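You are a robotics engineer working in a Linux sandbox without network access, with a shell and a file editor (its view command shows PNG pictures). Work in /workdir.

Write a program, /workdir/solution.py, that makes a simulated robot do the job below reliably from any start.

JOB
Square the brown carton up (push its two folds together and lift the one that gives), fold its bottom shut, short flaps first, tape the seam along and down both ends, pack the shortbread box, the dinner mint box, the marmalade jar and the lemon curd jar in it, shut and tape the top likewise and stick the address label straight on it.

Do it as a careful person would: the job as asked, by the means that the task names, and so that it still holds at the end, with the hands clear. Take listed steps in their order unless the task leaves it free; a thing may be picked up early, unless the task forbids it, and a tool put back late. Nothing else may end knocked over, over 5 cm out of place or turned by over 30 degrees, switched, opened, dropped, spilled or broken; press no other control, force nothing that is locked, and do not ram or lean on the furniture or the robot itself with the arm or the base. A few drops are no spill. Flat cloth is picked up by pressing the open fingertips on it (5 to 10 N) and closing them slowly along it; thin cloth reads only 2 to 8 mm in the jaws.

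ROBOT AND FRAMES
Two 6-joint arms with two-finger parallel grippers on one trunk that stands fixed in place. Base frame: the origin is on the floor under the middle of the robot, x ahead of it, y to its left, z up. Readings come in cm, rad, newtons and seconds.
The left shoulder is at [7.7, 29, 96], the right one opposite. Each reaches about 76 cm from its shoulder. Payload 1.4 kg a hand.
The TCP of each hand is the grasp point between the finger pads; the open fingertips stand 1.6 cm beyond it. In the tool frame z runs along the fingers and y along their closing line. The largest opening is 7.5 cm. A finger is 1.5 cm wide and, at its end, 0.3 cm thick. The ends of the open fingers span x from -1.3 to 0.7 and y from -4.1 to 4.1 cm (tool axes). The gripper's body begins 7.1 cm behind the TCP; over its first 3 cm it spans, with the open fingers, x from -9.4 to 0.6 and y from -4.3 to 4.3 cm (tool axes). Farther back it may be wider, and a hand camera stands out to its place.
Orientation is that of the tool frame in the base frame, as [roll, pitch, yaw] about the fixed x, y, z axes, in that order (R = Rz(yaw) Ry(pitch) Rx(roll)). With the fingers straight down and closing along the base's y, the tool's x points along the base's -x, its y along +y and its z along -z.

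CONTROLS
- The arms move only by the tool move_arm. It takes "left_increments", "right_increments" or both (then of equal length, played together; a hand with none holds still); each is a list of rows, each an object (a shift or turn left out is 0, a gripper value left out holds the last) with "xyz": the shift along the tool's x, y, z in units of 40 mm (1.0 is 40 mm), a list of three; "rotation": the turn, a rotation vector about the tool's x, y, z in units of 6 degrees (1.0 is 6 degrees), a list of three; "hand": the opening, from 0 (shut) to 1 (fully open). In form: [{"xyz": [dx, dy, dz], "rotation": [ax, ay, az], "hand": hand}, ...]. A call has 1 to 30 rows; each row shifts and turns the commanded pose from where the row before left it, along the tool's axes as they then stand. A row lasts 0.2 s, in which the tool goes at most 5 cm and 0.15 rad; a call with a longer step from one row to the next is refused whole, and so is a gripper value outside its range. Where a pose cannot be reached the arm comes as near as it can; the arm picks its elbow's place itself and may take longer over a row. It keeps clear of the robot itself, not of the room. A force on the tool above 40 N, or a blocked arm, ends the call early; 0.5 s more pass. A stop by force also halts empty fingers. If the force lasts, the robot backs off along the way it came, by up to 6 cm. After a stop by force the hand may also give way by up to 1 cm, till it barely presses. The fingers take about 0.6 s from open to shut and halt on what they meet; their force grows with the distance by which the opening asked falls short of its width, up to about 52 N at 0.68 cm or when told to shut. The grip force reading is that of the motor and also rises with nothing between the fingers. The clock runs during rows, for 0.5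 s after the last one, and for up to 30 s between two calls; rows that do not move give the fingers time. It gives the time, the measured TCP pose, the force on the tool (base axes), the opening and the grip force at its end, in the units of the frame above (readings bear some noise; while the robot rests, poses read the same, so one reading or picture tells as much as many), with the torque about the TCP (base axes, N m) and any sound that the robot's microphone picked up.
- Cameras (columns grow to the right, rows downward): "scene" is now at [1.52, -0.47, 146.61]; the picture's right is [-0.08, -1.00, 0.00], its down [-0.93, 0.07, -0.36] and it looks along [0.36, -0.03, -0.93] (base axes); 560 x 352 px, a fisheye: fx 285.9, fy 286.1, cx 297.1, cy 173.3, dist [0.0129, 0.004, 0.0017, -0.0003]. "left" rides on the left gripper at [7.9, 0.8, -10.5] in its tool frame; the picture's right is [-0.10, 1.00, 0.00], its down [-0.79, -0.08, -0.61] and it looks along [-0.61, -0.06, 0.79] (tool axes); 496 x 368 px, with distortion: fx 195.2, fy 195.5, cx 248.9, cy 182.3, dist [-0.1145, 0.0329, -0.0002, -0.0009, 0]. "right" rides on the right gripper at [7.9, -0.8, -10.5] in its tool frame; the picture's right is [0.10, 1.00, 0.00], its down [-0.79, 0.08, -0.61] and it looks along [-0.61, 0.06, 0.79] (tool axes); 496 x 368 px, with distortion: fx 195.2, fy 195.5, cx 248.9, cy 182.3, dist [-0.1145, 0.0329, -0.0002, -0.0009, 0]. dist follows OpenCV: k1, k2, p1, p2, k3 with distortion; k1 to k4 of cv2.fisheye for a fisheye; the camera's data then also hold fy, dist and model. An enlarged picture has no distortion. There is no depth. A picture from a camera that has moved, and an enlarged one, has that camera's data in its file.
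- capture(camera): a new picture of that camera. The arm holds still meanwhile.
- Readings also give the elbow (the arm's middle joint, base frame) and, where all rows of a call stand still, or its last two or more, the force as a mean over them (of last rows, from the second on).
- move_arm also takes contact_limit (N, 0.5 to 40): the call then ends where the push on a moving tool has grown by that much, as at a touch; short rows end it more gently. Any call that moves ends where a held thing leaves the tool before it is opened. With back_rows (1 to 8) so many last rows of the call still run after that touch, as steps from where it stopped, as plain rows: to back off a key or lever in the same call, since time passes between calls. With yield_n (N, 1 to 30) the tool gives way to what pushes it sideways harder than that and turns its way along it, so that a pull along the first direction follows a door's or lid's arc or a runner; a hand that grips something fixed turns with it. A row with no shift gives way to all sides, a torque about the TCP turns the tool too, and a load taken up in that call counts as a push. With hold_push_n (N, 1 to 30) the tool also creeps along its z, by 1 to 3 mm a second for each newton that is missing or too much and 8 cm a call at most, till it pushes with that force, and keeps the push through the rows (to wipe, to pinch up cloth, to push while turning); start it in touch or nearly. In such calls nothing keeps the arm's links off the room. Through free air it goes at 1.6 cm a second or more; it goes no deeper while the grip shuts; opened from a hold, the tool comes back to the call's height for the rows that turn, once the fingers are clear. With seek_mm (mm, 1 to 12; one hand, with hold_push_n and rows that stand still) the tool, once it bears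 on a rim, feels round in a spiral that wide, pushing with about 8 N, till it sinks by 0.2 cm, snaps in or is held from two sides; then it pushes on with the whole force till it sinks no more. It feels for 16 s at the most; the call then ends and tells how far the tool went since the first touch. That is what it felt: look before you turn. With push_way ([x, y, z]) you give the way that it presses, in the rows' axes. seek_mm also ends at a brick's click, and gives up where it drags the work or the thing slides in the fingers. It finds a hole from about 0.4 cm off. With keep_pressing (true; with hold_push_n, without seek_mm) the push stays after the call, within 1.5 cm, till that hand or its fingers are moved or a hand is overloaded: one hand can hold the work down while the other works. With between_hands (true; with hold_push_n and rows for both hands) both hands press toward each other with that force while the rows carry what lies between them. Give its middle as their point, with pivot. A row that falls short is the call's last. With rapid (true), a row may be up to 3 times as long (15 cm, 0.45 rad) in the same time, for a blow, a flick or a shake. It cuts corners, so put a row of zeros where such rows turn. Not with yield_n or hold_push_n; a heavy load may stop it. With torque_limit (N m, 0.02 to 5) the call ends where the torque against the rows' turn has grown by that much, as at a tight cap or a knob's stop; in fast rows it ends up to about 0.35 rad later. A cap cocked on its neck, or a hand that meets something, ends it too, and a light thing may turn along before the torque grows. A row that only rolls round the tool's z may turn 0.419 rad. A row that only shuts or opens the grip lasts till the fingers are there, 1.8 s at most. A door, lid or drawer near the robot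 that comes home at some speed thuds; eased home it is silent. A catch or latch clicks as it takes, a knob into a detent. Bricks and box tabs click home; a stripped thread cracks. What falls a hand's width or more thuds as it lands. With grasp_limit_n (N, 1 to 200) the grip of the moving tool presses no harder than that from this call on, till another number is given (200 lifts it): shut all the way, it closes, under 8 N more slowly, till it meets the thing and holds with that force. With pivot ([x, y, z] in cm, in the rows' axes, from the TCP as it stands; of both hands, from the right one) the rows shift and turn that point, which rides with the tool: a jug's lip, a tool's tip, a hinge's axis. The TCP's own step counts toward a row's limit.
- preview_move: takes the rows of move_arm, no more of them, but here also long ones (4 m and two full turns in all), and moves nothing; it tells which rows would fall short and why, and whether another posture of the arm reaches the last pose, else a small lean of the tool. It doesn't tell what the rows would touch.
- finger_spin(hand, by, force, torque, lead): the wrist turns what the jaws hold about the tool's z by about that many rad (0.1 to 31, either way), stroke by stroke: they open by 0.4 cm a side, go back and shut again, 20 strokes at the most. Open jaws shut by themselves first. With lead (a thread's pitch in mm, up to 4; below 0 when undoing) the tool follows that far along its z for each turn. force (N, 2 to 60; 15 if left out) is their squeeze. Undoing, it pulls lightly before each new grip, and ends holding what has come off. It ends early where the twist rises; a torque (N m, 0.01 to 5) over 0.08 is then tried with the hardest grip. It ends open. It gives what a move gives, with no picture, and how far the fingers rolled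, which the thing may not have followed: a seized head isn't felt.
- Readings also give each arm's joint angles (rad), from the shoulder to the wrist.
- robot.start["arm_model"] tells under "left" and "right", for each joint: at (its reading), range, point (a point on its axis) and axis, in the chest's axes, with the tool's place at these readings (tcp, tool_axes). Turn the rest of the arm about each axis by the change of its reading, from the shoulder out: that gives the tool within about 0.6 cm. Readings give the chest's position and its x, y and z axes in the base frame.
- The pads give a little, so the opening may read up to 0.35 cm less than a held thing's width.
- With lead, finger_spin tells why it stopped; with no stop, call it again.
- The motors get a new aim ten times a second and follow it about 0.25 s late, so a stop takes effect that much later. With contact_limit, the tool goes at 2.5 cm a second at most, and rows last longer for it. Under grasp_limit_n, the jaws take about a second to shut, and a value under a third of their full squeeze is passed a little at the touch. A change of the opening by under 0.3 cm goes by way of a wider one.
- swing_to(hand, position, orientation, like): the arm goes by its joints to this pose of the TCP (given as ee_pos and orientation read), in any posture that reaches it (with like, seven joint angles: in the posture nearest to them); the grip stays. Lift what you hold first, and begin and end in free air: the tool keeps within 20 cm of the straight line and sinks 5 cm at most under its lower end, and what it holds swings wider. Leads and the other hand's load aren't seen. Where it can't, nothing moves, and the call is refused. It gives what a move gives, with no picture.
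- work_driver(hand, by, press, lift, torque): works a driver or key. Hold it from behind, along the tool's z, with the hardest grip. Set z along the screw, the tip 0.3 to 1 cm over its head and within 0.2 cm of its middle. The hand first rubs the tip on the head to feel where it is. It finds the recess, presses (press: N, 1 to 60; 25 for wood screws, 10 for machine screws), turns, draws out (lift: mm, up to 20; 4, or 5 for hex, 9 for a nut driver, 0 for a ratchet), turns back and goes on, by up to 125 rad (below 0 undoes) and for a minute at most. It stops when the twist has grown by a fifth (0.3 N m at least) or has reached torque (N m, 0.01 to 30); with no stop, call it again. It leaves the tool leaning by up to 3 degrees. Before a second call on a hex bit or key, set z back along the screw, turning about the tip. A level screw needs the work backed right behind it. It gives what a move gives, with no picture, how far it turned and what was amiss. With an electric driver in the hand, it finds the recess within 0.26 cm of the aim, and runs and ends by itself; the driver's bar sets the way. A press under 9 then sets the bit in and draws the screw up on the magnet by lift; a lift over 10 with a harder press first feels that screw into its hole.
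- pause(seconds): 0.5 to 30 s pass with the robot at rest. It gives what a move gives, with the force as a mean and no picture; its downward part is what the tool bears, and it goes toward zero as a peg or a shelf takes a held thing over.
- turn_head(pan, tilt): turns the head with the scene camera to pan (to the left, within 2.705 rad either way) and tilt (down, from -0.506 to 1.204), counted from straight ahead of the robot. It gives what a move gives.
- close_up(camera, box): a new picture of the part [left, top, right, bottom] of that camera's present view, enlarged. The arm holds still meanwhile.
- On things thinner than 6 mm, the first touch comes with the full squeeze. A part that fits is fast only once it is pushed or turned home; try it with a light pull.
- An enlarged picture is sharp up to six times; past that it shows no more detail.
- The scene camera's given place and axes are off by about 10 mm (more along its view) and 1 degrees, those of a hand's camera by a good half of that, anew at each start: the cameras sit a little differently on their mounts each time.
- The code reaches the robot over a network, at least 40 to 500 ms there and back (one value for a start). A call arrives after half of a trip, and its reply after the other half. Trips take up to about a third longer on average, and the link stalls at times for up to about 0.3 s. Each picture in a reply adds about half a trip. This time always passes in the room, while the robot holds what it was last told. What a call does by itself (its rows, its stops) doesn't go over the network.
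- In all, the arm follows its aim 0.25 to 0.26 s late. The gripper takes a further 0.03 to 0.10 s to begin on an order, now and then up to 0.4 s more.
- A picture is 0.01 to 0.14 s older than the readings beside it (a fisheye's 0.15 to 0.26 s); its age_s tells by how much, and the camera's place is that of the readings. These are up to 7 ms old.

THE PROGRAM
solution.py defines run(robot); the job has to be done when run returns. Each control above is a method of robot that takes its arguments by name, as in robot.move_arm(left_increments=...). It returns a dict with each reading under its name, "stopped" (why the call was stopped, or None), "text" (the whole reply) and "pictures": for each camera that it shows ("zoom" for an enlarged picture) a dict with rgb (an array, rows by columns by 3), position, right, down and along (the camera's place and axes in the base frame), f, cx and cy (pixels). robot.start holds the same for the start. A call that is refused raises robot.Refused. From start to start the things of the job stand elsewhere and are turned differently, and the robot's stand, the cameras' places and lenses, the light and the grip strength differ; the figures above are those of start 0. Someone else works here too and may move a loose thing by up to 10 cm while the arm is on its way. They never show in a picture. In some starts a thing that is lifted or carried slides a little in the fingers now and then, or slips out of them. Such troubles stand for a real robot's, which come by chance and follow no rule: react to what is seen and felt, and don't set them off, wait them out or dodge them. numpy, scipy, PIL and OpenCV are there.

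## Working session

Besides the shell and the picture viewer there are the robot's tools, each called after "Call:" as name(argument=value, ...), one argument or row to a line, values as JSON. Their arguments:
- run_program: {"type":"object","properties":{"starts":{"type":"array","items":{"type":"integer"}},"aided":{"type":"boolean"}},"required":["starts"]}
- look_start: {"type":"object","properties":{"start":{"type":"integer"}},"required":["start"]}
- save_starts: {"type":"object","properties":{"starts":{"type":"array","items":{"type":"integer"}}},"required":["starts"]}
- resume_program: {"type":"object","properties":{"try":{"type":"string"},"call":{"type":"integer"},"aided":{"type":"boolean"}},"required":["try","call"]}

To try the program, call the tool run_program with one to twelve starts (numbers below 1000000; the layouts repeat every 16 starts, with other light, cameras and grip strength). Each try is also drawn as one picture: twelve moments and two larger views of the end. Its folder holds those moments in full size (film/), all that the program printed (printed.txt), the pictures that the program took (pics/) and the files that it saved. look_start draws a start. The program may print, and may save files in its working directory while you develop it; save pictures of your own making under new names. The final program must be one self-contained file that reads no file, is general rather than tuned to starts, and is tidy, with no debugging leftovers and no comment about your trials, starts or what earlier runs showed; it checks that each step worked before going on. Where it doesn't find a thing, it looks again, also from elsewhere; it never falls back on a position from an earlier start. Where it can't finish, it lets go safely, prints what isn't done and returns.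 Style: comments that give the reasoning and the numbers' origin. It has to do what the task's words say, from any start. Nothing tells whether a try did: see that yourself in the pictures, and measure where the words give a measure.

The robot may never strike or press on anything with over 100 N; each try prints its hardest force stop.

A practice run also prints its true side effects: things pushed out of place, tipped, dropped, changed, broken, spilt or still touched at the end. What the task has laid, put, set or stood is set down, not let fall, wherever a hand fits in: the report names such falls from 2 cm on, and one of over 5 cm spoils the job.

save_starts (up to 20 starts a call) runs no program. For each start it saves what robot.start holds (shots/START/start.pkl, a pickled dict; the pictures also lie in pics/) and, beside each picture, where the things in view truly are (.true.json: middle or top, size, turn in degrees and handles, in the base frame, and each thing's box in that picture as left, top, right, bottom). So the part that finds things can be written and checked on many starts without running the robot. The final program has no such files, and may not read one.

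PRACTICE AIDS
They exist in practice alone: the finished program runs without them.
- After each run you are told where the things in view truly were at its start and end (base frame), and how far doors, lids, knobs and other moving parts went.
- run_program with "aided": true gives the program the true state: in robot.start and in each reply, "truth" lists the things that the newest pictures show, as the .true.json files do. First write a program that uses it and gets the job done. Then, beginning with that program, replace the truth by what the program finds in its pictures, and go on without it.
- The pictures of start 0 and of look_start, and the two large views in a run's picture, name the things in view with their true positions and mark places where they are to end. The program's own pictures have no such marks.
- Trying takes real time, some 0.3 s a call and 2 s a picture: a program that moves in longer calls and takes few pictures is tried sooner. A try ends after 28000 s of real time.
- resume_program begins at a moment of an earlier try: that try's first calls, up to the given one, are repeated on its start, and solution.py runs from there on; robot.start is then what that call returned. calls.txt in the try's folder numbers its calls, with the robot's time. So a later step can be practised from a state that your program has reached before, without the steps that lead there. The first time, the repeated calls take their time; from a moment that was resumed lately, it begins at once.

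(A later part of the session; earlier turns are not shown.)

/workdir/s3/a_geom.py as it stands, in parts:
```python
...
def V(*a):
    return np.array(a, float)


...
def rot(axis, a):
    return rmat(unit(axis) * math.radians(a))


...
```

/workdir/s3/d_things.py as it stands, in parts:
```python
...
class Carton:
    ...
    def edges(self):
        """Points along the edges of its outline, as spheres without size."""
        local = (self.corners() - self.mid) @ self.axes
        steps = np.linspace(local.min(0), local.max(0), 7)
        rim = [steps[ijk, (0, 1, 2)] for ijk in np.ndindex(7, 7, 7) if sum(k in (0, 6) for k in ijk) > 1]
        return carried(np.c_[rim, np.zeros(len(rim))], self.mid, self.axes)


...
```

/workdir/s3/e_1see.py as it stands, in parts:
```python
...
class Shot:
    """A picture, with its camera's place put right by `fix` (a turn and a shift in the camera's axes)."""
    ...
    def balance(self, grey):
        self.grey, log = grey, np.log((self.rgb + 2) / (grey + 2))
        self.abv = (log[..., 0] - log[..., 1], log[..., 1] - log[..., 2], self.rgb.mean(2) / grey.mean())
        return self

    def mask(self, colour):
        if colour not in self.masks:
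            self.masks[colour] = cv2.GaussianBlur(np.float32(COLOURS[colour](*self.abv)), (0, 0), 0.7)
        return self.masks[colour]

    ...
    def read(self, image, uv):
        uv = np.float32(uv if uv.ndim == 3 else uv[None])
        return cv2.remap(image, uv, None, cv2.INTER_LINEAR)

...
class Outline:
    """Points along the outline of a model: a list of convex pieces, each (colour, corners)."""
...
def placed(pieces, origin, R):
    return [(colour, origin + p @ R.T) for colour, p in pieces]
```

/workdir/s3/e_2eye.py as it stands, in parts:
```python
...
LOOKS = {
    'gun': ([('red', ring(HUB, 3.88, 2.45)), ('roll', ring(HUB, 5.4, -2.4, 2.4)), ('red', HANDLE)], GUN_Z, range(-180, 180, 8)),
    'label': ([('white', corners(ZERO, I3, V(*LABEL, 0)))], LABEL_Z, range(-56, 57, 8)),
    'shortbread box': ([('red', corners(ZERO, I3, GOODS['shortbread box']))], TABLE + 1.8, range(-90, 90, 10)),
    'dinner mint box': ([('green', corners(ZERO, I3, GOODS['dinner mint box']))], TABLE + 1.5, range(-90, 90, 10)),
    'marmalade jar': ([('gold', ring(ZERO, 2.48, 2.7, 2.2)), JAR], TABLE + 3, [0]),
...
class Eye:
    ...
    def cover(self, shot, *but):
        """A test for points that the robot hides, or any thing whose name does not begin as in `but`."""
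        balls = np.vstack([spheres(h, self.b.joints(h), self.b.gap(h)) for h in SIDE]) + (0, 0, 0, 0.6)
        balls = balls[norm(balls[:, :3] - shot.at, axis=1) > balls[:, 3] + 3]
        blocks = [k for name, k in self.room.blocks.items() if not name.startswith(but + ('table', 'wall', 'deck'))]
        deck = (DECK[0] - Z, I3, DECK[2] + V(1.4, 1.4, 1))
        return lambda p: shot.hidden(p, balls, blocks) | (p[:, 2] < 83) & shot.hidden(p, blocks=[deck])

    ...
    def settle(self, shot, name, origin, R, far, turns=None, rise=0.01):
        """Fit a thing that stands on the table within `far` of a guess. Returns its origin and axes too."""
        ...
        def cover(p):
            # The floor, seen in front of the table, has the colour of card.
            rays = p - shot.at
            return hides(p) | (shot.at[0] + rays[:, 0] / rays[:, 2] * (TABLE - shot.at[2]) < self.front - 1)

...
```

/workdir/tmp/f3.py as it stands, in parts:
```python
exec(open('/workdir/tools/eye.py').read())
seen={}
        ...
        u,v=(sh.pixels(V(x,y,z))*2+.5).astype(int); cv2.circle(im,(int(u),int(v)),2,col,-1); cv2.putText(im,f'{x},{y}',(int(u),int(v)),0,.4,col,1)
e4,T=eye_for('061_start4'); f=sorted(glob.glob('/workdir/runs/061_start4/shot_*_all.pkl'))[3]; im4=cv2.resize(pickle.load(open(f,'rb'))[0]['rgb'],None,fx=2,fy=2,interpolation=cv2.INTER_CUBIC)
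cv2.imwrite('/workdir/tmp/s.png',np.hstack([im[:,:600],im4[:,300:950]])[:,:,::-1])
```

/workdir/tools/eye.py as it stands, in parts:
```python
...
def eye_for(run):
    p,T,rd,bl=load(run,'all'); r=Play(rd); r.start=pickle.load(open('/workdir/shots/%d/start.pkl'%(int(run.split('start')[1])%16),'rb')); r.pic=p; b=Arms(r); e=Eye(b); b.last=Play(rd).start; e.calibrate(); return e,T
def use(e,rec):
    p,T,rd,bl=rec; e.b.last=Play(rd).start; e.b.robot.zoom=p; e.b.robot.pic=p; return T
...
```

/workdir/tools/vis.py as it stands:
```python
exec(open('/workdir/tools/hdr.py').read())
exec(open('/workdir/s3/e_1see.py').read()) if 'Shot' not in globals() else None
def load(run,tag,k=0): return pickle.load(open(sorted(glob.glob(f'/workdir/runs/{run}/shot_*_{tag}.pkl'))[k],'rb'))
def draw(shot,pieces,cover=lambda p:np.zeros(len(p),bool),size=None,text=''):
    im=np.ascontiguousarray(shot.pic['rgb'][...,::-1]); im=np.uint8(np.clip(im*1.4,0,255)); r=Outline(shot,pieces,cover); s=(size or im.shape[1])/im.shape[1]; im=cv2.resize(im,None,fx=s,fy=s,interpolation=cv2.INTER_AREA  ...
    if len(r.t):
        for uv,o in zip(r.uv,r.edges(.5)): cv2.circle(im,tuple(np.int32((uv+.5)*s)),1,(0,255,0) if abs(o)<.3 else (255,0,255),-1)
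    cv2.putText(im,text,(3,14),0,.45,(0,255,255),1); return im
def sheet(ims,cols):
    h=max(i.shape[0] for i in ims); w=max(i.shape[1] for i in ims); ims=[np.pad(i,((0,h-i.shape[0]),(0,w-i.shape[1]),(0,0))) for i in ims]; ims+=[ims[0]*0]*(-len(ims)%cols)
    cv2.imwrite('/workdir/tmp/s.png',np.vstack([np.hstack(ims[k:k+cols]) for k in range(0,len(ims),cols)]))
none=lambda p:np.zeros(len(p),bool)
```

View /workdir/tmp/s.png

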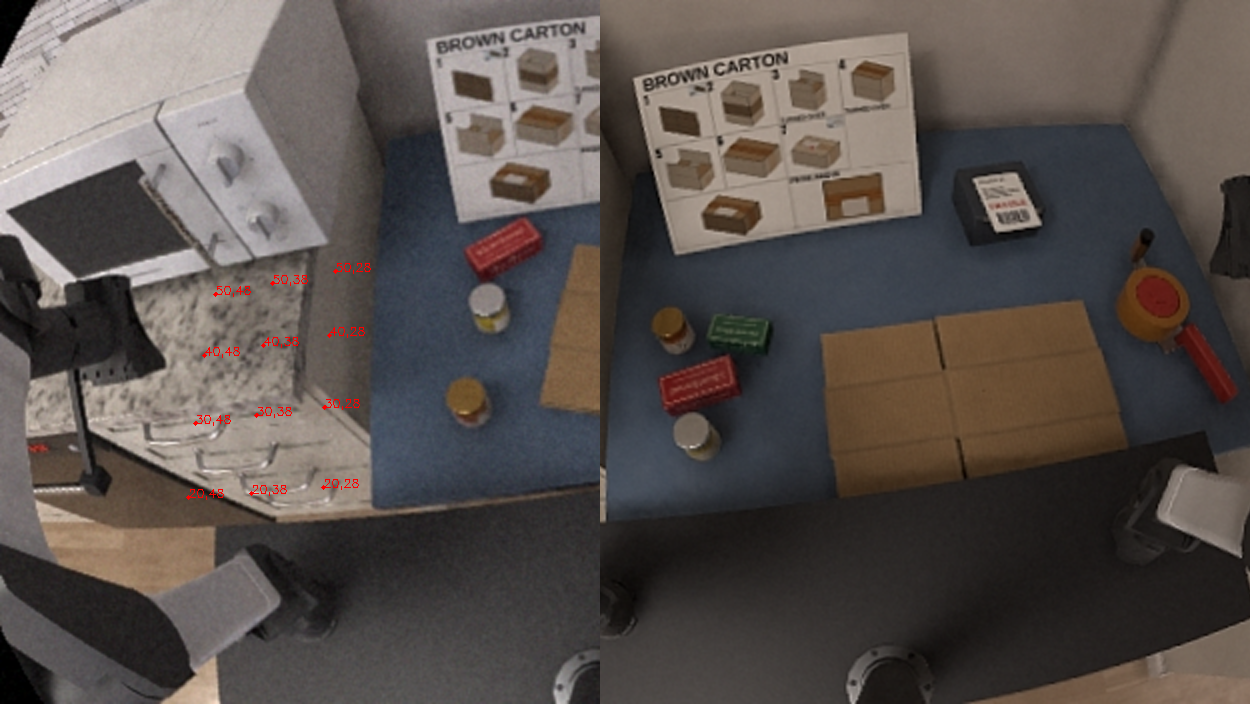

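```bash
cd /workdir; f(){ sed 's/array//g;s/  */ /g;s/\[ /[/g;s/\. / /g;s/(\[/[/g;s/\])/]/g;s/| C.*wall/wall/;s/ bot .*//' | cut -c1-${1:-140}; }; grep -a -v "^   feel\|^   -\?[0-9]" runs/061_start5/log.txt | sed -n 8,44p | f 120 | tr '\n' ';'; echo; cat > tmp/f4.py <<'E'
exec(open('/workdir/tools/eye.py').read())
n=note; note=lambda *a:None; e,T=eye_for('061_start4')
ims=[]
for f in sorted(glob.glob('/workdir/runs/061_start4/shot_*_zoom.pkl'))[2:4]:
    rec=pickle.load(open(f,'rb')); use(e,rec); sh=Shot(rec[0],e.fix).balance(e.view.grey)
    q,o,R=e.settle(sh,'label',V(58.9,-28.2,81.5),rot(Z,5),2,[0]); print(f[-16:],q,o)
    if q>.3:
        rim=Outline(sh,placed(LOOKS['label'][0],o,R),e.cover(sh,'label')); off=rim.edges(.5); print(np.round(off*10))
        ims=[sh.pic['rgb'],np.dstack([np.uint8(sh.mask('white')*255)]*3)]
cv2.imwrite('/workdir/tmp/s.png',cv2.resize(np.hstack(ims),None,fx=.6,fy=.6)[:,:,::-1])
E
python3 tmp/f4.py
```

```text
beside 0.4 0 [[-0.7, -4 , -9.1], [1.4, 4.2, -9 ]];squeeze {'left': [0., 0., -0.], 'right': [0 , 0 , 0.4]} -0.2;STOP 39 stopped in row 8 (left hand): the arm was blocked; the commanded pose is now the measured one;AGAIN <lambda> stopped in row 8 (left hand): the arm was blocked; the commanded pose is now the measured one;anchor left [-0 0 -0.2] {'right'};anchor right [0 -0 0.1] set(); see#47 0.83 [37.9 -21.5 74.4] 71 n0 a2 [0, 1, -2, 4] | err [0 -0.2 -0.3] 0 a2 [0, 1, 0, 4] res 0.0;beside 0.42 0 [[-0.7, -4.4, -8.9], [1.5, 4.1, -9 ]];squeeze {'left': [0 , 0 , -0.1], 'right': [0 , 0 , 0.4]} -0.17;STOP 68 stopped in row 8 (left hand): the arm was blocked; the commanded pose is now the measured one;AGAIN <lambda> stopped in row 8 (left hand): the arm was blocked; the commanded pose is now the measured one;anchor left [-0 0.1 -0.2] {'right'};anchor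 right [0 -0.1 0 ] set(); see#76 0.92 [37.4 -21.7 74.4] 70 n0 a2 [3, 1, -3, 6] | err [-0 -0.2 -0.3] 0 a2 [3, 1, 0, 6] res 0.0;beside 0.41 0 [[-0.6, -4.3, -9 ], [1.5, 4.1, -9 ]];squeeze {'left': [0 , 0 , -0.1], 'right': [0 , 0 , 0.4]} -0.17;STOP 97 stopped in row 8 (left hand): the arm was blocked; the commanded pose is now the measured one;AGAIN <lambda> stopped in row 8 (left hand): the arm was blocked; the commanded pose is now the measured one;anchor left [0 0 -0.2] {'right'};anchor right [0 -0 0.1] set(); see#104 0.89 [37.2 -21.9 74.4] 69 n0 a2 [2, 1, -3, 6] | err [-0.1 -0.2 -0.3] 0 a2 [2, 1, 0, 6] res 0.0;beside 0.43 0 [[-0.6, -4.4, -8.9], [1.6, 4.1, -9 ]];squeeze {'left': [0 , 0 , -0.1], 'right': [0 , 0 , 0.4]} -0.18; force 125 [[20., 19., -0.], [-7., -26., -1.]];(2, 28) [-0.5 -1.2 0.5] [-14.7 -37.8 0.9] wall 2;(38, 5) [-0.7 -3.2 0.2] [-14.9 -38.4 9.7] wall 34;apart 39.3;(118, 2.5) [-4.6 -11.7 1 ] [-10.6 -27.1 12.3] wall 135;(142, 3) [-0.5 3.9 12.4] [-8.9 -24 12.1] wall 135;(75, 0) [-0.5 3.9 12.4] [-14.6 -37.5 15 ] wall 92; see#133 0.89 [35.8 -26.3 82.7] 66 n0 a91 [2, 1, 1, 0] | err [0.1 -0.3 -0.1] -1 a91 [0, 0, 0, 0] res 0.0;== ckpt square call 133 t 185.7;carry [42 -18 87.6] 88 0.17 [7.5, 0];clamped [[5 , 11.4, -0.4], [-4.6, -11.3, -0.4]] wall 89;carried [[0.7, 12.2, 0.7], [-0.5, -12.1, -0.4]] wall 91; see#139 0.93 [43 -18.1 87.5] 86 n1 a91 [0, 0, 2, 1] | err [0.1 -0.1 -0.1] 0 a91 [0, 0, 2, 0] res 0.0;== ckpt stand call 139 t 205.7;
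hot_007_zoom.pkl 0.47586206896551725 [ 58.7 -28.2  81.5]
[-0. -0. -0. -0. -0. -0.  0.  0. -0. -0.  0.  0.  0.  0.  0.  0.  0.  0.  0.  0.  0.  0.  0.  0.  0.  0.  0.  0.  0.  0.  0.  0.  0.  0.  0.  0.  0.  0.  0.  0.  0.  4. nan nan nan nan nan nan nan nan nan nan nan nan
 nan nan nan nan nan nan nan nan nan nan nan nan nan nan nan nan nan nan nan nan nan nan nan nan nan nan nan nan nan nan nan  1. nan  1.  1.  1.  1.  1.  1. nan nan nan nan nan nan nan nan nan nan nan nan nan nan nan
 -0. -0. -0.  0.  0. nan nan  1.  0. nan nan nan nan nan  4.  0. nan nan nan  0.  0.  0. nan  0.  1. nan nan nan nan  0.  0.  0.  0. -0.  0.  0.  0.]
hot_009_zoom.pkl 0.47586206896551725 [ 58.7 -28.2  81.5]
[-0. -0. -0. -0. -0. -0.  0.  0.  0.  0.  0.  0.  0.  0.  0.  0.  0.  0.  0.  0.  0.  0.  0.  0.  0.  0.  0.  0.  0.  0.  0.  0.  0.  0.  0.  0.  0.  0.  0.  0.  0.  4. nan nan nan nan nan nan nan nan nan nan nan nan
 nan nan nan nan nan nan nan nan nan nan nan nan nan nan nan nan nan nan nan nan nan nan nan nan nan nan nan nan nan nan nan  1.  1.  1.  1.  1.  1.  1.  1. nan nan nan nan nan nan nan nan nan nan nan nan nan nan nan
  0. -0. -0.  0. nan  0.  0.  0. nan nan nan nan  0. nan nan nan  0. nan  0. nan  0.  0. nan nan nan nan nan nan nan  0.  0.  0.  0.  0.  0.  0.  0.]
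```

View /workdir/tmp/s.png

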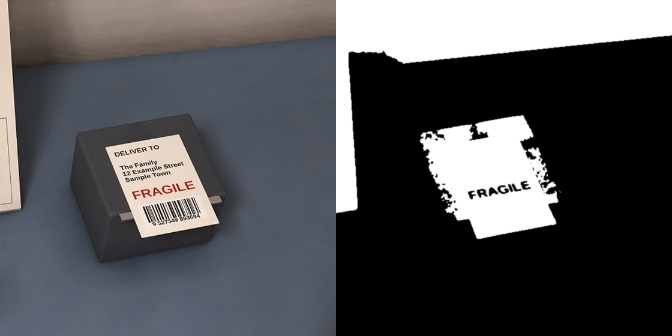

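```bash
cd /workdir; wc -l s3/*.py; cat tools/mk3.sh; cat s3/a_geom.py s3/b_kin.py
```

```text
    86 s3/a_geom.py
   188 s3/b_kin.py
   185 s3/c_motion.py
   127 s3/d_things.py
   109 s3/dev.py
   206 s3/e_1see.py
   219 s3/e_2eye.py
    17 s3/e_3dry.py
    64 s3/e_truth.py
   458 s3/f_job.py
    66 s3/g_1flaps.py
   186 s3/g_2tape.py
   194 s3/g_3pack.py
   106 s3/g_4label.py
    17 s3/run.py
  2228 total
#!/bin/bash
cd /workdir; cat s3/a_geom.py s3/b_kin.py s3/c_motion.py s3/d_things.py s3/dev.py s3/e_1see.py s3/e_2eye.py s3/e_3dry.py s3/f_job.py s3/g_*.py s3/run.py 2>/dev/null > solution.py; python3 -m py_compile solution.py
import math
from contextlib import suppress
from itertools import product

import cv2
import numpy as np
from scipy.optimize import least_squares

# ---------------------------------------------------------------- geometry
# Lengths are in cm and forces in N. Angles are in degrees, except for joints.

X, Y, Z = np.eye(3)
I3 = np.eye(3)
ZERO = np.zeros(3)
norm = np.linalg.norm


def V(*a):
    return np.array(a, float)


def unit(v):
    return v / norm(v)


def cross(a, b):
    return V(a[1] * b[2] - a[2] * b[1], a[2] * b[0] - a[0] * b[2], a[0] * b[1] - a[1] * b[0])


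def sin(a):
    return math.sin(math.radians(a))


def cos(a):
    return math.cos(math.radians(a))


def wrap(a, period=360):
    return (a + period / 2) % period - period / 2


def heading(a):
    """The level direction at azimuth a."""
    return V(cos(a), sin(a), 0)


def azimuth(v):
    return math.degrees(math.atan2(v[1], v[0]))


def rmat(v):
    """Rotation vector (rad) to matrix."""
    return cv2.Rodrigues(np.array(v, float))[0]


def rvec(R):
    """Matrix to rotation vector (rad), exact for small turns too."""
    v = V(R[2, 1] - R[1, 2], R[0, 2] - R[2, 0], R[1, 0] - R[0, 1]) / 2
    s, c = norm(v), (np.trace(R) - 1) / 2
    if c < -0.99:
        return cv2.Rodrigues(R)[0].ravel()
    return v * (math.atan2(s, c) / s if s > 1e-9 else 1.0)


def rot(axis, a):
    return rmat(unit(axis) * math.radians(a))


def frame(z, x):
    """The axes with the given z, and x as near the given one as can be."""
    z = unit(z)
    x = unit(x - z * (x @ z))
    return np.column_stack([x, cross(z, x), z])


DOWN = frame(-Z, -X)


class Failed(Exception):
    """A step could not be done."""



def expect(ok, otherwise):
    if not ok:
        raise Failed(otherwise)

# ---------------------------------------------------------------- the arms' model
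# Link lengths and joint ranges are those of robot.start["arm_model"]. Its third
# joint is fixed, which leaves six: pan, three pitches, wrist yaw and roll.

SIDE = {'left': 1, 'right': -1}
OTHER = {'left': 'right', 'right': 'left'}
LOW = V(-2.583, -1.536, 0.035, -1.536, 0.035, -2.059)
HIGH = V(3.019, 2.059, 3.054, 1.536, 3.107, 2.059)
UPPER, FORE, CRANK = 26.4, math.hypot(24.5, 6), math.atan2(6, 24.5)
WRIST = V(-4.4, 0, -16.63)          # where the yaw and roll axes meet, in tool axes
SPRING = V(80, 80, 80, 10, 10, 10)  # N m per rad by which a joint lags its command
TIP = V(0, 0, 1.5)
# On the fingers' sloping edge, which is level when they tilt by 40 degrees: a point 4 cm from
# the tip, and the point midway between tip and heel.
FINGER_EDGE, FINGER_BAR = V(-3.2, 0, -1.4), V(-5.05, 0, -2.05)


def solve(hand, p, R):
    """Joint angles for a TCP pose, and how far each is from its limit (rad, below 0 if past)."""
    s = SIDE[hand]
    w = p + R @ WRIST - V(6, 30 * s, 96)
    pan = math.atan2(w[1], w[0])
    ca, sa = math.cos(pan), math.sin(pan)
    (xx, _, zx), (xy, _, zy), (xz, _, zz) = ca * R[0] + sa * R[1], ca * R[1] - sa * R[0], R[2]
    yaw, pitch = math.asin(max(-1, min(1, zy))), math.atan2(-zx, -zz)
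    ct, st, cb, sb = math.cos(pitch), math.sin(pitch), math.cos(yaw), math.sin(yaw)
    roll = math.atan2(-(st * sb * xx + cb * xy + ct * sb * xz), st * xz - ct * xx)
    r, h = math.hypot(w[0], w[1]) - 2 + 7.4 * st, w[2] + 7.4 * ct
    d = math.hypot(r, h)
    bend = math.acos(max(-1, min(1, (d * d - UPPER ** 2 - FORE ** 2) / (2 * UPPER * FORE))))
    lift = math.atan2(r, h) - math.atan2(FORE * math.sin(bend), UPPER + FORE * math.cos(bend))
    elbow = bend + CRANK
    wrist = (pitch - lift - elbow) % (2 * math.pi) - math.pi
    q = V(-s * pan, lift, elbow, wrist, math.pi / 2 + s * yaw, s * roll)
    slack = np.minimum(q - LOW, HIGH - q)
    slack[2] = min(HIGH[2] - elbow, (UPPER + FORE - d) / 16)  # near straight, the elbow reads large false forces
    return q, slack


def links(hand, q):
    """Shoulder, elbow and wrist-pitch points, the last link's axes, and the TCP pose."""
    s = SIDE[hand]
    R = rmat((0, 0, -s * q[0]))
    shoulder = V(6, 30 * s, 96) + 2 * R[:, 0]
    elbow = shoulder + UPPER * (R @ V(math.sin(q[1]), 0, math.cos(q[1])))
    knuckle = elbow + R @ rmat((0, q[1] + q[2] - math.pi / 2, 0)) @ V(24.5, 0, 6)
    link = R @ rmat((0, q[1] + q[2] + q[3] - math.pi, 0))
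    R = link @ rmat((s * (q[4] - math.pi / 2), 0, 0)) @ rmat((0, 0, s * q[5])) @ DOWN
    return shoulder, elbow, knuckle, link, knuckle - 7.4 * link[:, 2] - R @ WRIST, R


def tool_pose(hand, q):
    return links(hand, q)[4:]


def jacobian(hand, q):
    """Tool shift (m) and turn (rad) per rad of each joint."""
    p, R = tool_pose(hand, q)
    moved = [tool_pose(hand, q + 1e-5 * e) for e in np.eye(6)]
    return np.array([np.r_[(p2 - p) / 100, rvec(R2 @ R.T)] for p2, R2 in moved]).T / 1e-5


def deflection(hand, q, force, at=TIP, torque=ZERO):
    """The joints are springs: so far they must be told beyond q to exert a force at a tool point."""
    arm = tool_pose(hand, q)[1] @ at / 100
    return jacobian(hand, q).T @ np.r_[force, torque + cross(arm, force)] / SPRING


# The gripper as spheres (x, y, z, radius) in tool axes. A finger is a triangular plate: its
# edge on the camera's side is straight, the other slopes back to a heel. It thickens outward
# from 0.3 cm at the tip to 2.8 cm at its root.
FINGER_XZ = [(0.4, 1.3), (-0.5, 1.3), (0.3, 0), (-1.5, 0.1), (0.1, -1.4), (-2.4, -1.1), (-1.2, -2.4),
             (-0.2, -3), (-3.5, -2.5), (-2.4, -3.9), (-4.6, -3.9), (-0.6, -4.7), (-6, -5.4),
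             (-0.8, -6.2), (-3.2, -6), (-8.1, -6.4)]
FINGER = np.array([(x, r, z, r) for x, z in FINGER_XZ for r in [0.15 + 0.16 * (1.6 - z)]])
PALM = np.array([(x, y, -8.3, 1.3) for x in (-8.2, -5.7, -3.1, -0.6) for y in (-3.1, -1, 1, 3.1)]
                + [(-4.4, 0, z, 3) for z in (-10.8, -13, -15)]
                + [(x, 0, -12, 0.7) for x in (-0.5, 1, 2.5, 4, 5.5)] + [(8.3, 0, -11.6, 2.1)])
N_FINGER = 2 * len(FINGER)


def spheres(hand, q, gap, load=None):
    """The whole arm as spheres in the base frame, the fingers first."""
    shoulder, elbow, knuckle, link, p, R = links(hand, q)
    finger = FINGER + (0, gap / 2, 0, 0)
    tool = np.vstack([finger, finger * (1, -1, 1, 1), PALM] + ([] if load is None else [load]))
    tool[:, :3] = p + tool[:, :3] @ R.T
    wrist = knuckle + np.array([(0, 0, 0), (0, 0, -5), (3.5, 0, -5), (6.5, 0, -5)]) @ link.T
    fore = elbow + np.outer(np.linspace(0, 0.85, 7), knuckle - elbow)
    upper = shoulder + np.outer(np.linspace(0.4, 0.85, 4), elbow - shoulder)
    return np.vstack([tool, np.c_[np.vstack([wrist, fore, upper]), np.full(15, 4.0)]])


class Room:
    """Named blocks (middle, axes, size) that the arms keep clear of."""

    def __init__(self):
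        # The robot's own deck and the pole that carries its head.
        self.blocks = {'deck': (V(4.5, 0, 84), I3, V(24, 86, 10)), 'pole': (V(-4, 0, 120), I3, V(6, 6, 70))}

    def put(self, name, middle, axes, size):
        self.blocks[name] = (middle, axes, V(*size))

    def has(self, prefix):
        return any(k.startswith(prefix) for k in self.blocks)

    def drop(self, prefix):
        self.blocks = {k: v for k, v in self.blocks.items() if not k.startswith(prefix)}

    def gauge(self, touch=(), ignore=(), others=None):
        """A function that gives each sphere's clearance. Fingers may meet the blocks in touch."""
        names = [k for k in self.blocks if not k.startswith(tuple(ignore))]
        middle, axes, size = (np.array([self.blocks[k][i] for k in names]) for i in range(3))
        free = np.array([k.startswith(tuple(touch)) for k in names])

        def clearance(s):
            d = np.abs((s[None, :, :3] - middle[:, None]) @ axes) - size[:, None] / 2
            d = norm(np.maximum(d, 0), axis=2) + np.minimum(d.max(2), 0)
            d[free, :N_FINGER] = 99
            d = d.min(0)
            if others is not None:
                d = np.minimum(d, (norm(s[:, None, :3] - others[:, :3], axis=2) - others[:, 3]).min(1))
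            return d - s[:, 3]
        return clearance


def fit_pose(hand, point, at, R0, gauge=None, gap=0.0, weight=I3, room=1.0, spare=0.12, load=None):
    """The joint angles that put the tool point `at` on `point`, turned as near R0 as the joint
    limits (with `spare` rad left) and the obstacles (with `room` cm left) allow. `weight` says
    how much a turn about each of its rows counts. Also returns the worst shortfall."""
    def state(v):
        R = rmat(v) @ R0
        q, slack = solve(hand, point - R @ at, R)
        short = [10 * np.maximum(0, spare - slack)]
        if gauge:
            short.append(np.maximum(0, room - gauge(spheres(hand, q, gap, load))))
        return q, np.concatenate(short)

    q, short = state(ZERO)
    if short.max() > 0:
        v = least_squares(lambda v: np.r_[weight @ v, 4 * state(v)[1]], ZERO, max_nfev=40, xtol=1e-4).x
        q, short = state(v)
    return q, short.max()


def find_path(hand, q0, q1, gauge, gap, load=None, room=2.0):
    """Way points in joint space from q0 to q1: straight if that is free, else by two random
    trees, shortened afterwards. A sphere that is nearer than `room` to something at either end
    may stay that near."""
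    def clear(q):
        return gauge(spheres(hand, q, gap, load))

    c0, c1 = clear(q0), clear(q1)

    def free(q):
        near = [np.where(c < room, c - 0.25, room) + max(0, 6 * norm(q - e) - 2) for c, e in ((c0, q0), (c1, q1))]
        return q[2] > CRANK + 0.2 and np.all(clear(q) >= np.minimum(room, np.minimum(*near)))

    def edge(a, b):
        n = int(np.abs((b - a) * V(50, 50, 45, 28, 22, 14)).sum() / 2) + 2
        order = sorted(range(1, n), key=lambda k: -(k & -k))
        return all(free(a + (b - a) * k / n) for k in order)

    if edge(q0, q1):
        return [q1]
    rng = np.random.default_rng(0)
    trees = [[[q0]], [[q1]]]
    for k in range(1500):
        mine, theirs = trees[k % 2], trees[1 - k % 2]
        aim = np.clip(q0 + (q1 - q0) * rng.random() + rng.normal(0, 0.25 + k / 1500, 6), LOW + 0.1, HIGH - 0.1)
        branch = min(mine, key=lambda b: norm(b[-1] - aim))
        q = branch[-1] + (aim - branch[-1]) * min(1, rng.uniform(0.15, 0.7) / norm(aim - branch[-1]))
        if not (free(q) and edge(branch[-1], q)):
            continue
        mine.append(branch + [q])
        for meet in sorted(theirs, key=lambda b: norm(b[-1] - q))[:2]:
            if edge(q, meet[-1]):
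                path = mine[-1] + meet[::-1]
                path = path[::-1] if k % 2 else path
                for _ in range(40):
                    u, v = sorted(rng.uniform(0, len(path) - 1, 2))
                    a, b = (path[int(w)] + (path[int(w) + 1] - path[int(w)]) * (w % 1) for w in (u, v))
                    if int(u) < int(v) and edge(a, b):
                        path = path[:int(u) + 1] + [a, b] + path[int(v) + 1:]
                return path[1:]
    raise Failed(f'no free way for the {hand} arm')
```

```bash
cd /workdir; cat s3/c_motion.py s3/d_things.py
```

```text
# ---------------------------------------------------------------- moving

class Stopped(Failed):
    """A move ended early."""


class Arms:
    """Both arms: what they read, what they were last told, and how to move them."""

    def __init__(self, robot):
        self.robot = robot
        self.last = robot.start
        self.room = Room()
        self.bias = dict.fromkeys(SIDE, ZERO)  # where the fingertips truly are, less where they read
        self.told = {h: self.joints(h) for h in SIDE}
        self.adrift = set()  # hands whose command is in doubt since a stop
        self.load = {h: None for h in SIDE}  # spheres of what a hand carries, in tool axes

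    def pose(self, hand):
        r, p, y = self.last[hand + '_orientation']
        return self.last[hand + '_ee_pos'] + self.bias[hand], rmat(y * Z) @ rmat(p * Y) @ rmat(r * X)

    def correct(self, hand, by):
        """Take note that the hand truly is further on than was thought."""
        p, R = tool_pose(hand, self.told[hand])
        self.bias[hand] = self.bias[hand] + by
        self.told[hand] = solve(hand, p + by, R)[0]

    def point(self, hand, at=TIP):
        p, R = self.pose(hand)
        return p + R @ at

    def joints(self, hand):
        return solve(hand, *self.pose(hand))[0]

    def gap(self, hand):
        return self.last[hand + '_finger_gap']

    def gauge(self, hand, touch=(), ignore=(), other=None):
        """Clearance from the room and from the other arm (as it stands, or at the joints given)."""
        o = OTHER[hand]
        q = self.joints(o) if other is None else other
        return self.room.gauge(touch, ignore, spheres(o, q, self.gap(o), self.load[o]))

    def move(self, ways, gaps=None, speed=15.0, rest=0, **options):
        """Play joint way points, {hand: [q, ...]}, with the hands in step, at a speed in cm/s.
        `gaps` gives finger openings in cm, {way point: opening}, each set as the hands leave for
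        that way point (or after the last). `rest` rows at the end let things settle."""
        poses = {h: [tool_pose(h, self.told[h])] for h in ways}
        here = {h: self.told[h] for h in ways}
        first_row = [0]
        step, turn = min(4.6, speed / 5), min(0.14, max(0.04, speed / 110))
        for k in range(max(len(w) for w in ways.values())):
            there = {h: w[min(k, len(w) - 1)] for h, w in ways.items()}
            n = 1
            while True:
                leg = {h: [tool_pose(h, here[h] + (there[h] - here[h]) * i / n) for i in range(n + 1)] for h in ways}
                worst = max(max(norm(b[0] - a[0]) / step, norm(rvec(a[1].T @ b[1])) / turn)
                            for v in leg.values() for a, b in zip(v, v[1:]))
                if worst <= 1:
                    break
                n = max(n + 1, int(n * worst))
            for h in ways:
                poses[h] += leg[h][1:]
            here = there
            first_row.append(first_row[-1] + n)
        rows = {}
        for h, v in poses.items():
            v = v + v[-1:] * rest
            rows[h] = [{'xyz': (R.T @ (p2 - p) / 4).tolist(), 'rotation': (np.degrees(rvec(R.T @ R2)) / 6).tolist()}
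                       for (p, R), (p2, R2) in zip(v, v[1:])]
            for k, gap in (gaps or {}).items():
                rows[h][first_row[k]]['hand'] = min(1.0, (gap[h] if isinstance(gap, dict) else gap) / 7.5)
        for i in range(0, len(rows[h]), 30):
            self.last = self.robot.move_arm(**{h + '_increments': r[i:i + 30] for h, r in rows.items()}, **options)
            if self.last['stopped'] or 'short by' in self.last['text'] or 'out of reach' in self.last['text']:
                # After a stop the robot aims both arms at where they stand.
                for h in SIDE if self.last['stopped'] else ways:
                    self.told[h] = self.joints(h)
                    self.adrift.add(h)
                raise Stopped(self.last['stopped'] or 'a pose is out of reach')
        self.told.update(here)

    def anchor(self, hand):
        """Rows are relative, so in free air after a stop the hand is told its pose outright."""
        p, R = tool_pose(hand, self.told[hand])
        angles = [math.atan2(R[2, 1], R[2, 2]), -math.asin(R[2, 0]), math.atan2(R[1, 0], R[0, 0])]
        with suppress(self.robot.Refused):
            self.last = self.robot.swing_to(hand=hand, position=(p - self.bias[hand]).tolist(), orientation=angles,
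                                            like=np.insert(self.told[hand], 2, 0).tolist())
            self.adrift.discard(hand)
        note('anchor', hand, self.pose(hand)[0] - p, self.adrift)

    def grip(self, hand, gap, **options):
        self.move({hand: [self.told[hand]]}, {0: gap}, rest=2, **options)

    def shift(self, shifts, **options):
        """Move hands straight on, {hand: vector}, from where they stand, which lets off any push."""
        self.move({h: line(h, self.joints(h), by) for h, by in shifts.items()}, **options)

    def feel(self, starts, way, far, step=0.4):
        """From postures {hand: q}, step each hand along a direction till it lags: it has met something.
        The force reading is too coarse for a light touch, but the joints give, and that shows."""
        self.move({h: [offset(h, q, -way * step), q] for h, q in starts.items()}, speed=8)
        origin = {h: self.point(h) @ way for h in starts}
        for k in range(1, int(far / step) + 1):
            self.move({h: [offset(h, starts[h], way * step * k)] for h in origin}, speed=5)
            note('   feel', k, [round(step * k - self.point(h) @ way + o, 2) for h, o in origin.items()])
            origin = {h: o for h, o in origin.items() if step * k - (self.point(h) @ way - o) < 0.5}
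            if not origin:
                return
        expect(False, 'nothing was felt where it should be')

    def travel(self, goals, gap=None, touch=(), ignore=(), speed=23.0):
        """Go to postures, {hand: q}, round whatever is in the way. Fingers that are to narrow do
        so at the start; those that are to widen do so at the end."""
        def path(h, other):
            return find_path(h, self.told[h], goals[h], self.gauge(h, touch, ignore, other), self.gap(h), self.load[h])

        def go(ways):
            if gap is None:
                self.move(ways, None, speed)
            else:
                last = gap if isinstance(gap, dict) else dict.fromkeys(ways, gap)
                narrow = {h: min(last[h], self.gap(h)) for h in ways}
                self.move(ways, {0: narrow, max(len(w) for w in ways.values()): last}, speed,
                          rest=1 + 2 * any(last[h] > narrow[h] + 0.5 for h in ways))
            for h in self.adrift & set(ways):
                self.anchor(h)

        if len(goals) == 2:
            ways = {h: path(h, goals[OTHER[h]]) for h in goals}
            if self.apart(ways):
                return go(ways)
        # One at a time, first the hand whose goal is further from the other arm.
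        for h in sorted(goals, key=lambda h: -self.gauge(h, ignore=tuple(self.room.blocks)[1:])(
                spheres(h, goals[h], self.gap(h))).min()):
            go({h: path(h, None)})

    def apart(self, ways):
        """Whether the arms stay 3.5 cm apart when both ways are played in step."""
        for k in np.arange(0, max(len(w) for w in ways.values()), 0.1):
            a, b = (spheres(h, w[0] + (w[1] - w[0]) * (k % 1), self.gap(h), self.load[h]) for h in ways
                    for w in [([self.told[h]] + ways[h] + ways[h][-1:] * 99)[int(k):]])
            if (norm(a[:, None, :3] - b[:, :3], axis=2) - a[:, 3:] - b[:, 3]).min() < 3.5:
                return False
        return True


def reach(hand, p, R, at=ZERO):
    """Joints for a pose of a tool point, leaning the tool where a joint would hit its limit."""
    q, short = fit_pose(hand, p + R @ (TIP - at), TIP, R, spare=0.05)
    if short > 0.3:
        raise Failed(f'the {hand} arm cannot reach {np.round(p)}')
    return q


def offset(hand, q, by):
    p, R = tool_pose(hand, q)
    return reach(hand, p + by, R)


def line(hand, q, by):
    """Way points that take the tool straight on from the pose at q."""
    n = int(norm(by) / 3) + 1
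    return [offset(hand, q, by * k / n) for k in range(1, n + 1)]


def camera_in(way, tilt):
    """Fingers tilted from straight down toward a level direction, the camera on that side."""
    return frame(way * sin(tilt) - Z * cos(tilt), way * cos(tilt) + Z * sin(tilt))


def camera_out(way, tilt):
    """The same with the camera on the other side."""
    return camera_in(way, tilt) @ rot(Z, 180)


def pressing(hand, q, force, at=TIP, torque=ZERO):
    """The command that holds the arm at q while it exerts a force."""
    q = np.clip(q + deflection(hand, q, force, at, torque), LOW + 0.03, HIGH - 0.03)
    q[2] = max(q[2], CRANK + 0.12)
    return q



# ---------------------------------------------------------------- the things

TABLE = 74.0
LENGTH, WIDTH, HEIGHT = 24.0, 17.0, 10.0  # the carton, between its creases
FLAP, CARD = 8.5, 0.35
PANELS = ('left', 'right', 'far', 'near')
SHUT = dict.fromkeys(PANELS, 90.0)
LYING, ON_FLAPS, ON_BOTTOM = TABLE + 8.8, TABLE + 13.6, TABLE + 5.3  # height of its middle


class Carton:
    """The carton as a tube with a middle, a long axis u (toward its left end) and an axis n toward
    the flaps being worked on. `angle` is that of its corners (0 flat, 90 square). `flaps` are the
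    angles of the four flaps at n (0 in line with their walls, 90 shut); `taped` says whether
    those at the other end are shut."""

    def __init__(self, mid, u, n, angle=90.0, flaps=None, taped=False):
        self.mid, self.u, self.n, self.angle, self.taped = mid, u, n, angle, taped
        self.flaps = flaps or dict.fromkeys(PANELS, 0.0)
        self.w = cross(u, n)
        self.across = self.w * sin(angle) - u * cos(angle)  # along the end walls
        self.axes = np.column_stack([u, -self.w, n])

    def but(self, **changes):
        now = {k: getattr(self, k) for k in ('mid', 'u', 'n', 'angle', 'taped')}
        flaps = {k: changes.pop(k, a) for k, a in self.flaps.items()}
        return Carton(**{**now, 'flaps': flaps, **changes})

    def turned(self, R, mid):
        return self.but(mid=mid, u=R @ self.u, n=R @ self.n)

    def rolled(self, a):
        """Turned by quarters about its long axis, and back on the table."""
        c = self.turned(rot(self.u, a), self.mid)
        return c.but(mid=V(*c.mid[:2], LYING if abs(c.n[2]) < 0.5 else ON_BOTTOM if c.taped and c.n[2] > 0 else ON_FLAPS))

    def at(self, u=0.0, w=0.0, z=0.0):
        """A point counted from the middle of the rim."""
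        return self.mid + self.u * u + self.w * w + self.n * (HEIGHT / 2 + z)

    def wall(self, k):
        """Middle, outward normal and length of a wall."""
        s = 1 if k in ('left', 'far') else -1
        if k in SIDE:
            return self.mid + s * self.u * LENGTH / 2, s * cross(self.n, self.across), WIDTH
        return self.mid + s * self.across * WIDTH / 2, s * self.w, LENGTH

    def out(self, k):
        return self.wall(k)[1]

    def flap(self, k, a):
        """Hinge, direction and outward normal of a flap at angle a. The long flaps hinge 0.4 cm
        higher, so that they lie on the short ones."""
        mid, out, _ = self.wall(k)
        hinge = mid + self.n * (HEIGHT / 2 + (0 if k in SIDE else 0.4))
        return hinge, self.n * cos(a) - out * sin(a), out * cos(a) + self.n * sin(a)

    def blocks(self):
        """Walls and flaps as thin blocks."""
        found = {}
        for k in PANELS:
            mid, out, length = self.wall(k)
            side, under = cross(self.n, out), 0 if self.taped else FLAP
            found['box wall ' + k] = (mid + out * CARD / 2 - self.n * under / 2, np.column_stack([self.n, side, -out]),
                                      V(HEIGHT + under + 0.3, length + CARD, CARD))
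            hinge, along, normal = self.flap(k, self.flaps[k])
            found['box flap ' + k] = (hinge + along * FLAP / 2 + normal * CARD / 2,
                                      np.column_stack([along, side, -normal]),
                                      V(FLAP, length - (0.6 if k in SIDE else 0), CARD))
        if self.taped:
            found['box floor'] = (self.mid - self.n * HEIGHT / 2, self.axes, V(LENGTH, WIDTH, 0.6))
        return found

    def corners(self):
        return np.vstack([corners(*block) for block in self.blocks().values()])

    def edges(self):
        """Points along the edges of its outline, as spheres without size."""
        local = (self.corners() - self.mid) @ self.axes
        steps = np.linspace(local.min(0), local.max(0), 7)
        rim = [steps[ijk, (0, 1, 2)] for ijk in np.ndindex(7, 7, 7) if sum(k in (0, 6) for k in ijk) > 1]
        return carried(np.c_[rim, np.zeros(len(rim))], self.mid, self.axes)


def corners(mid, axes, size):
    return mid + (np.array([(i, j, k) for i in (-1, 1) for j in (-1, 1) for k in (-1, 1)]) * size / 2) @ axes.T


GOODS = {'shortbread box': V(11, 5, 3.6), 'dinner mint box': V(9, 4.5, 3),
         'marmalade jar': V(5.2, 5.2, 6), 'lemon curd jar': V(5.2, 5.2, 6)}

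# The label overhangs its feeder by 2.4 cm; the fingertips take 1.4 cm of that.
LABEL, LABEL_Z, LABEL_PINCH = V(11.4, 7.6), TABLE + 7.5, 4.3
LABEL_PLACE = -3.6  # from the seam

GOODS_WEIGHT = 1.5
# Their places in the carton (along u, along w), in packing order: the jars side by side at the right end.
SLOTS = {'shortbread box': (2.3, 3.4), 'dinner mint box': (1.5, -3.4), 'marmalade jar': (-8, 3.5), 'lemon curd jar': (-7.7, -3.5)}

# The tape gun's frame has its origin in the roller, x from the handle toward the roller, y toward
# the side of the tape roll, and z up as it lies on its side. Spheres are (x, y, z, radius).
GUN_Z, ROLLER_R, GUN_WEIGHT, GUN_MASS_AT = TABLE + 2.9, 1.25, 4.4, V(-9.6, 4.5, 0)
GUN_MIDDLE, GUN_GRIP = V(-14.1, 5, 0), V(-21, 3.3, -0.5)
GUN = np.array([(0, 0, z, ROLLER_R) for z in (-1.5, 0, 1.5)] + [(-1.7, 2.2, z, 0.5) for z in (-2, 0, 2)]
               + [(-10.6 + 3.2 * cos(a), 5.7 + 3.2 * sin(a), 0, 2.7) for a in range(0, 360, 45)]
               + [(x, 3.3, 0, 1.4) for x in (-18, -21, -24, -26.5, -28.2)]
               + [(x, 0, -2.5, 0.4) for x in (-4, -8, -12, -16)])


def gun_blocks(roller, R):
    return {'gun body': (roller + R @ V(-7.5, 5, 0), R, V(17.5, 12.5, 5.8)),
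            'gun handle': (roller + R @ V(-23, 3.3, 0), R, V(13, 3, 3))}


def carried(balls, origin, R):
    return np.c_[origin + balls[:, :3] @ R.T, balls[:, 3]]


def outline(mid, axes, size):
    """One of the goods as three spheres in a row."""
    return carried(np.array([(k * (size[0] - size[1]) / 2, 0, 0, size[1] / 2) for k in (-1, 0, 1)]), mid, axes)


# What a hand has to keep clear while it carries a thing.
SHAPES = {'gun': GUN, **{name: outline(ZERO, I3, size) + (0, 0, 0, 0.4) for name, size in GOODS.items()}}
```

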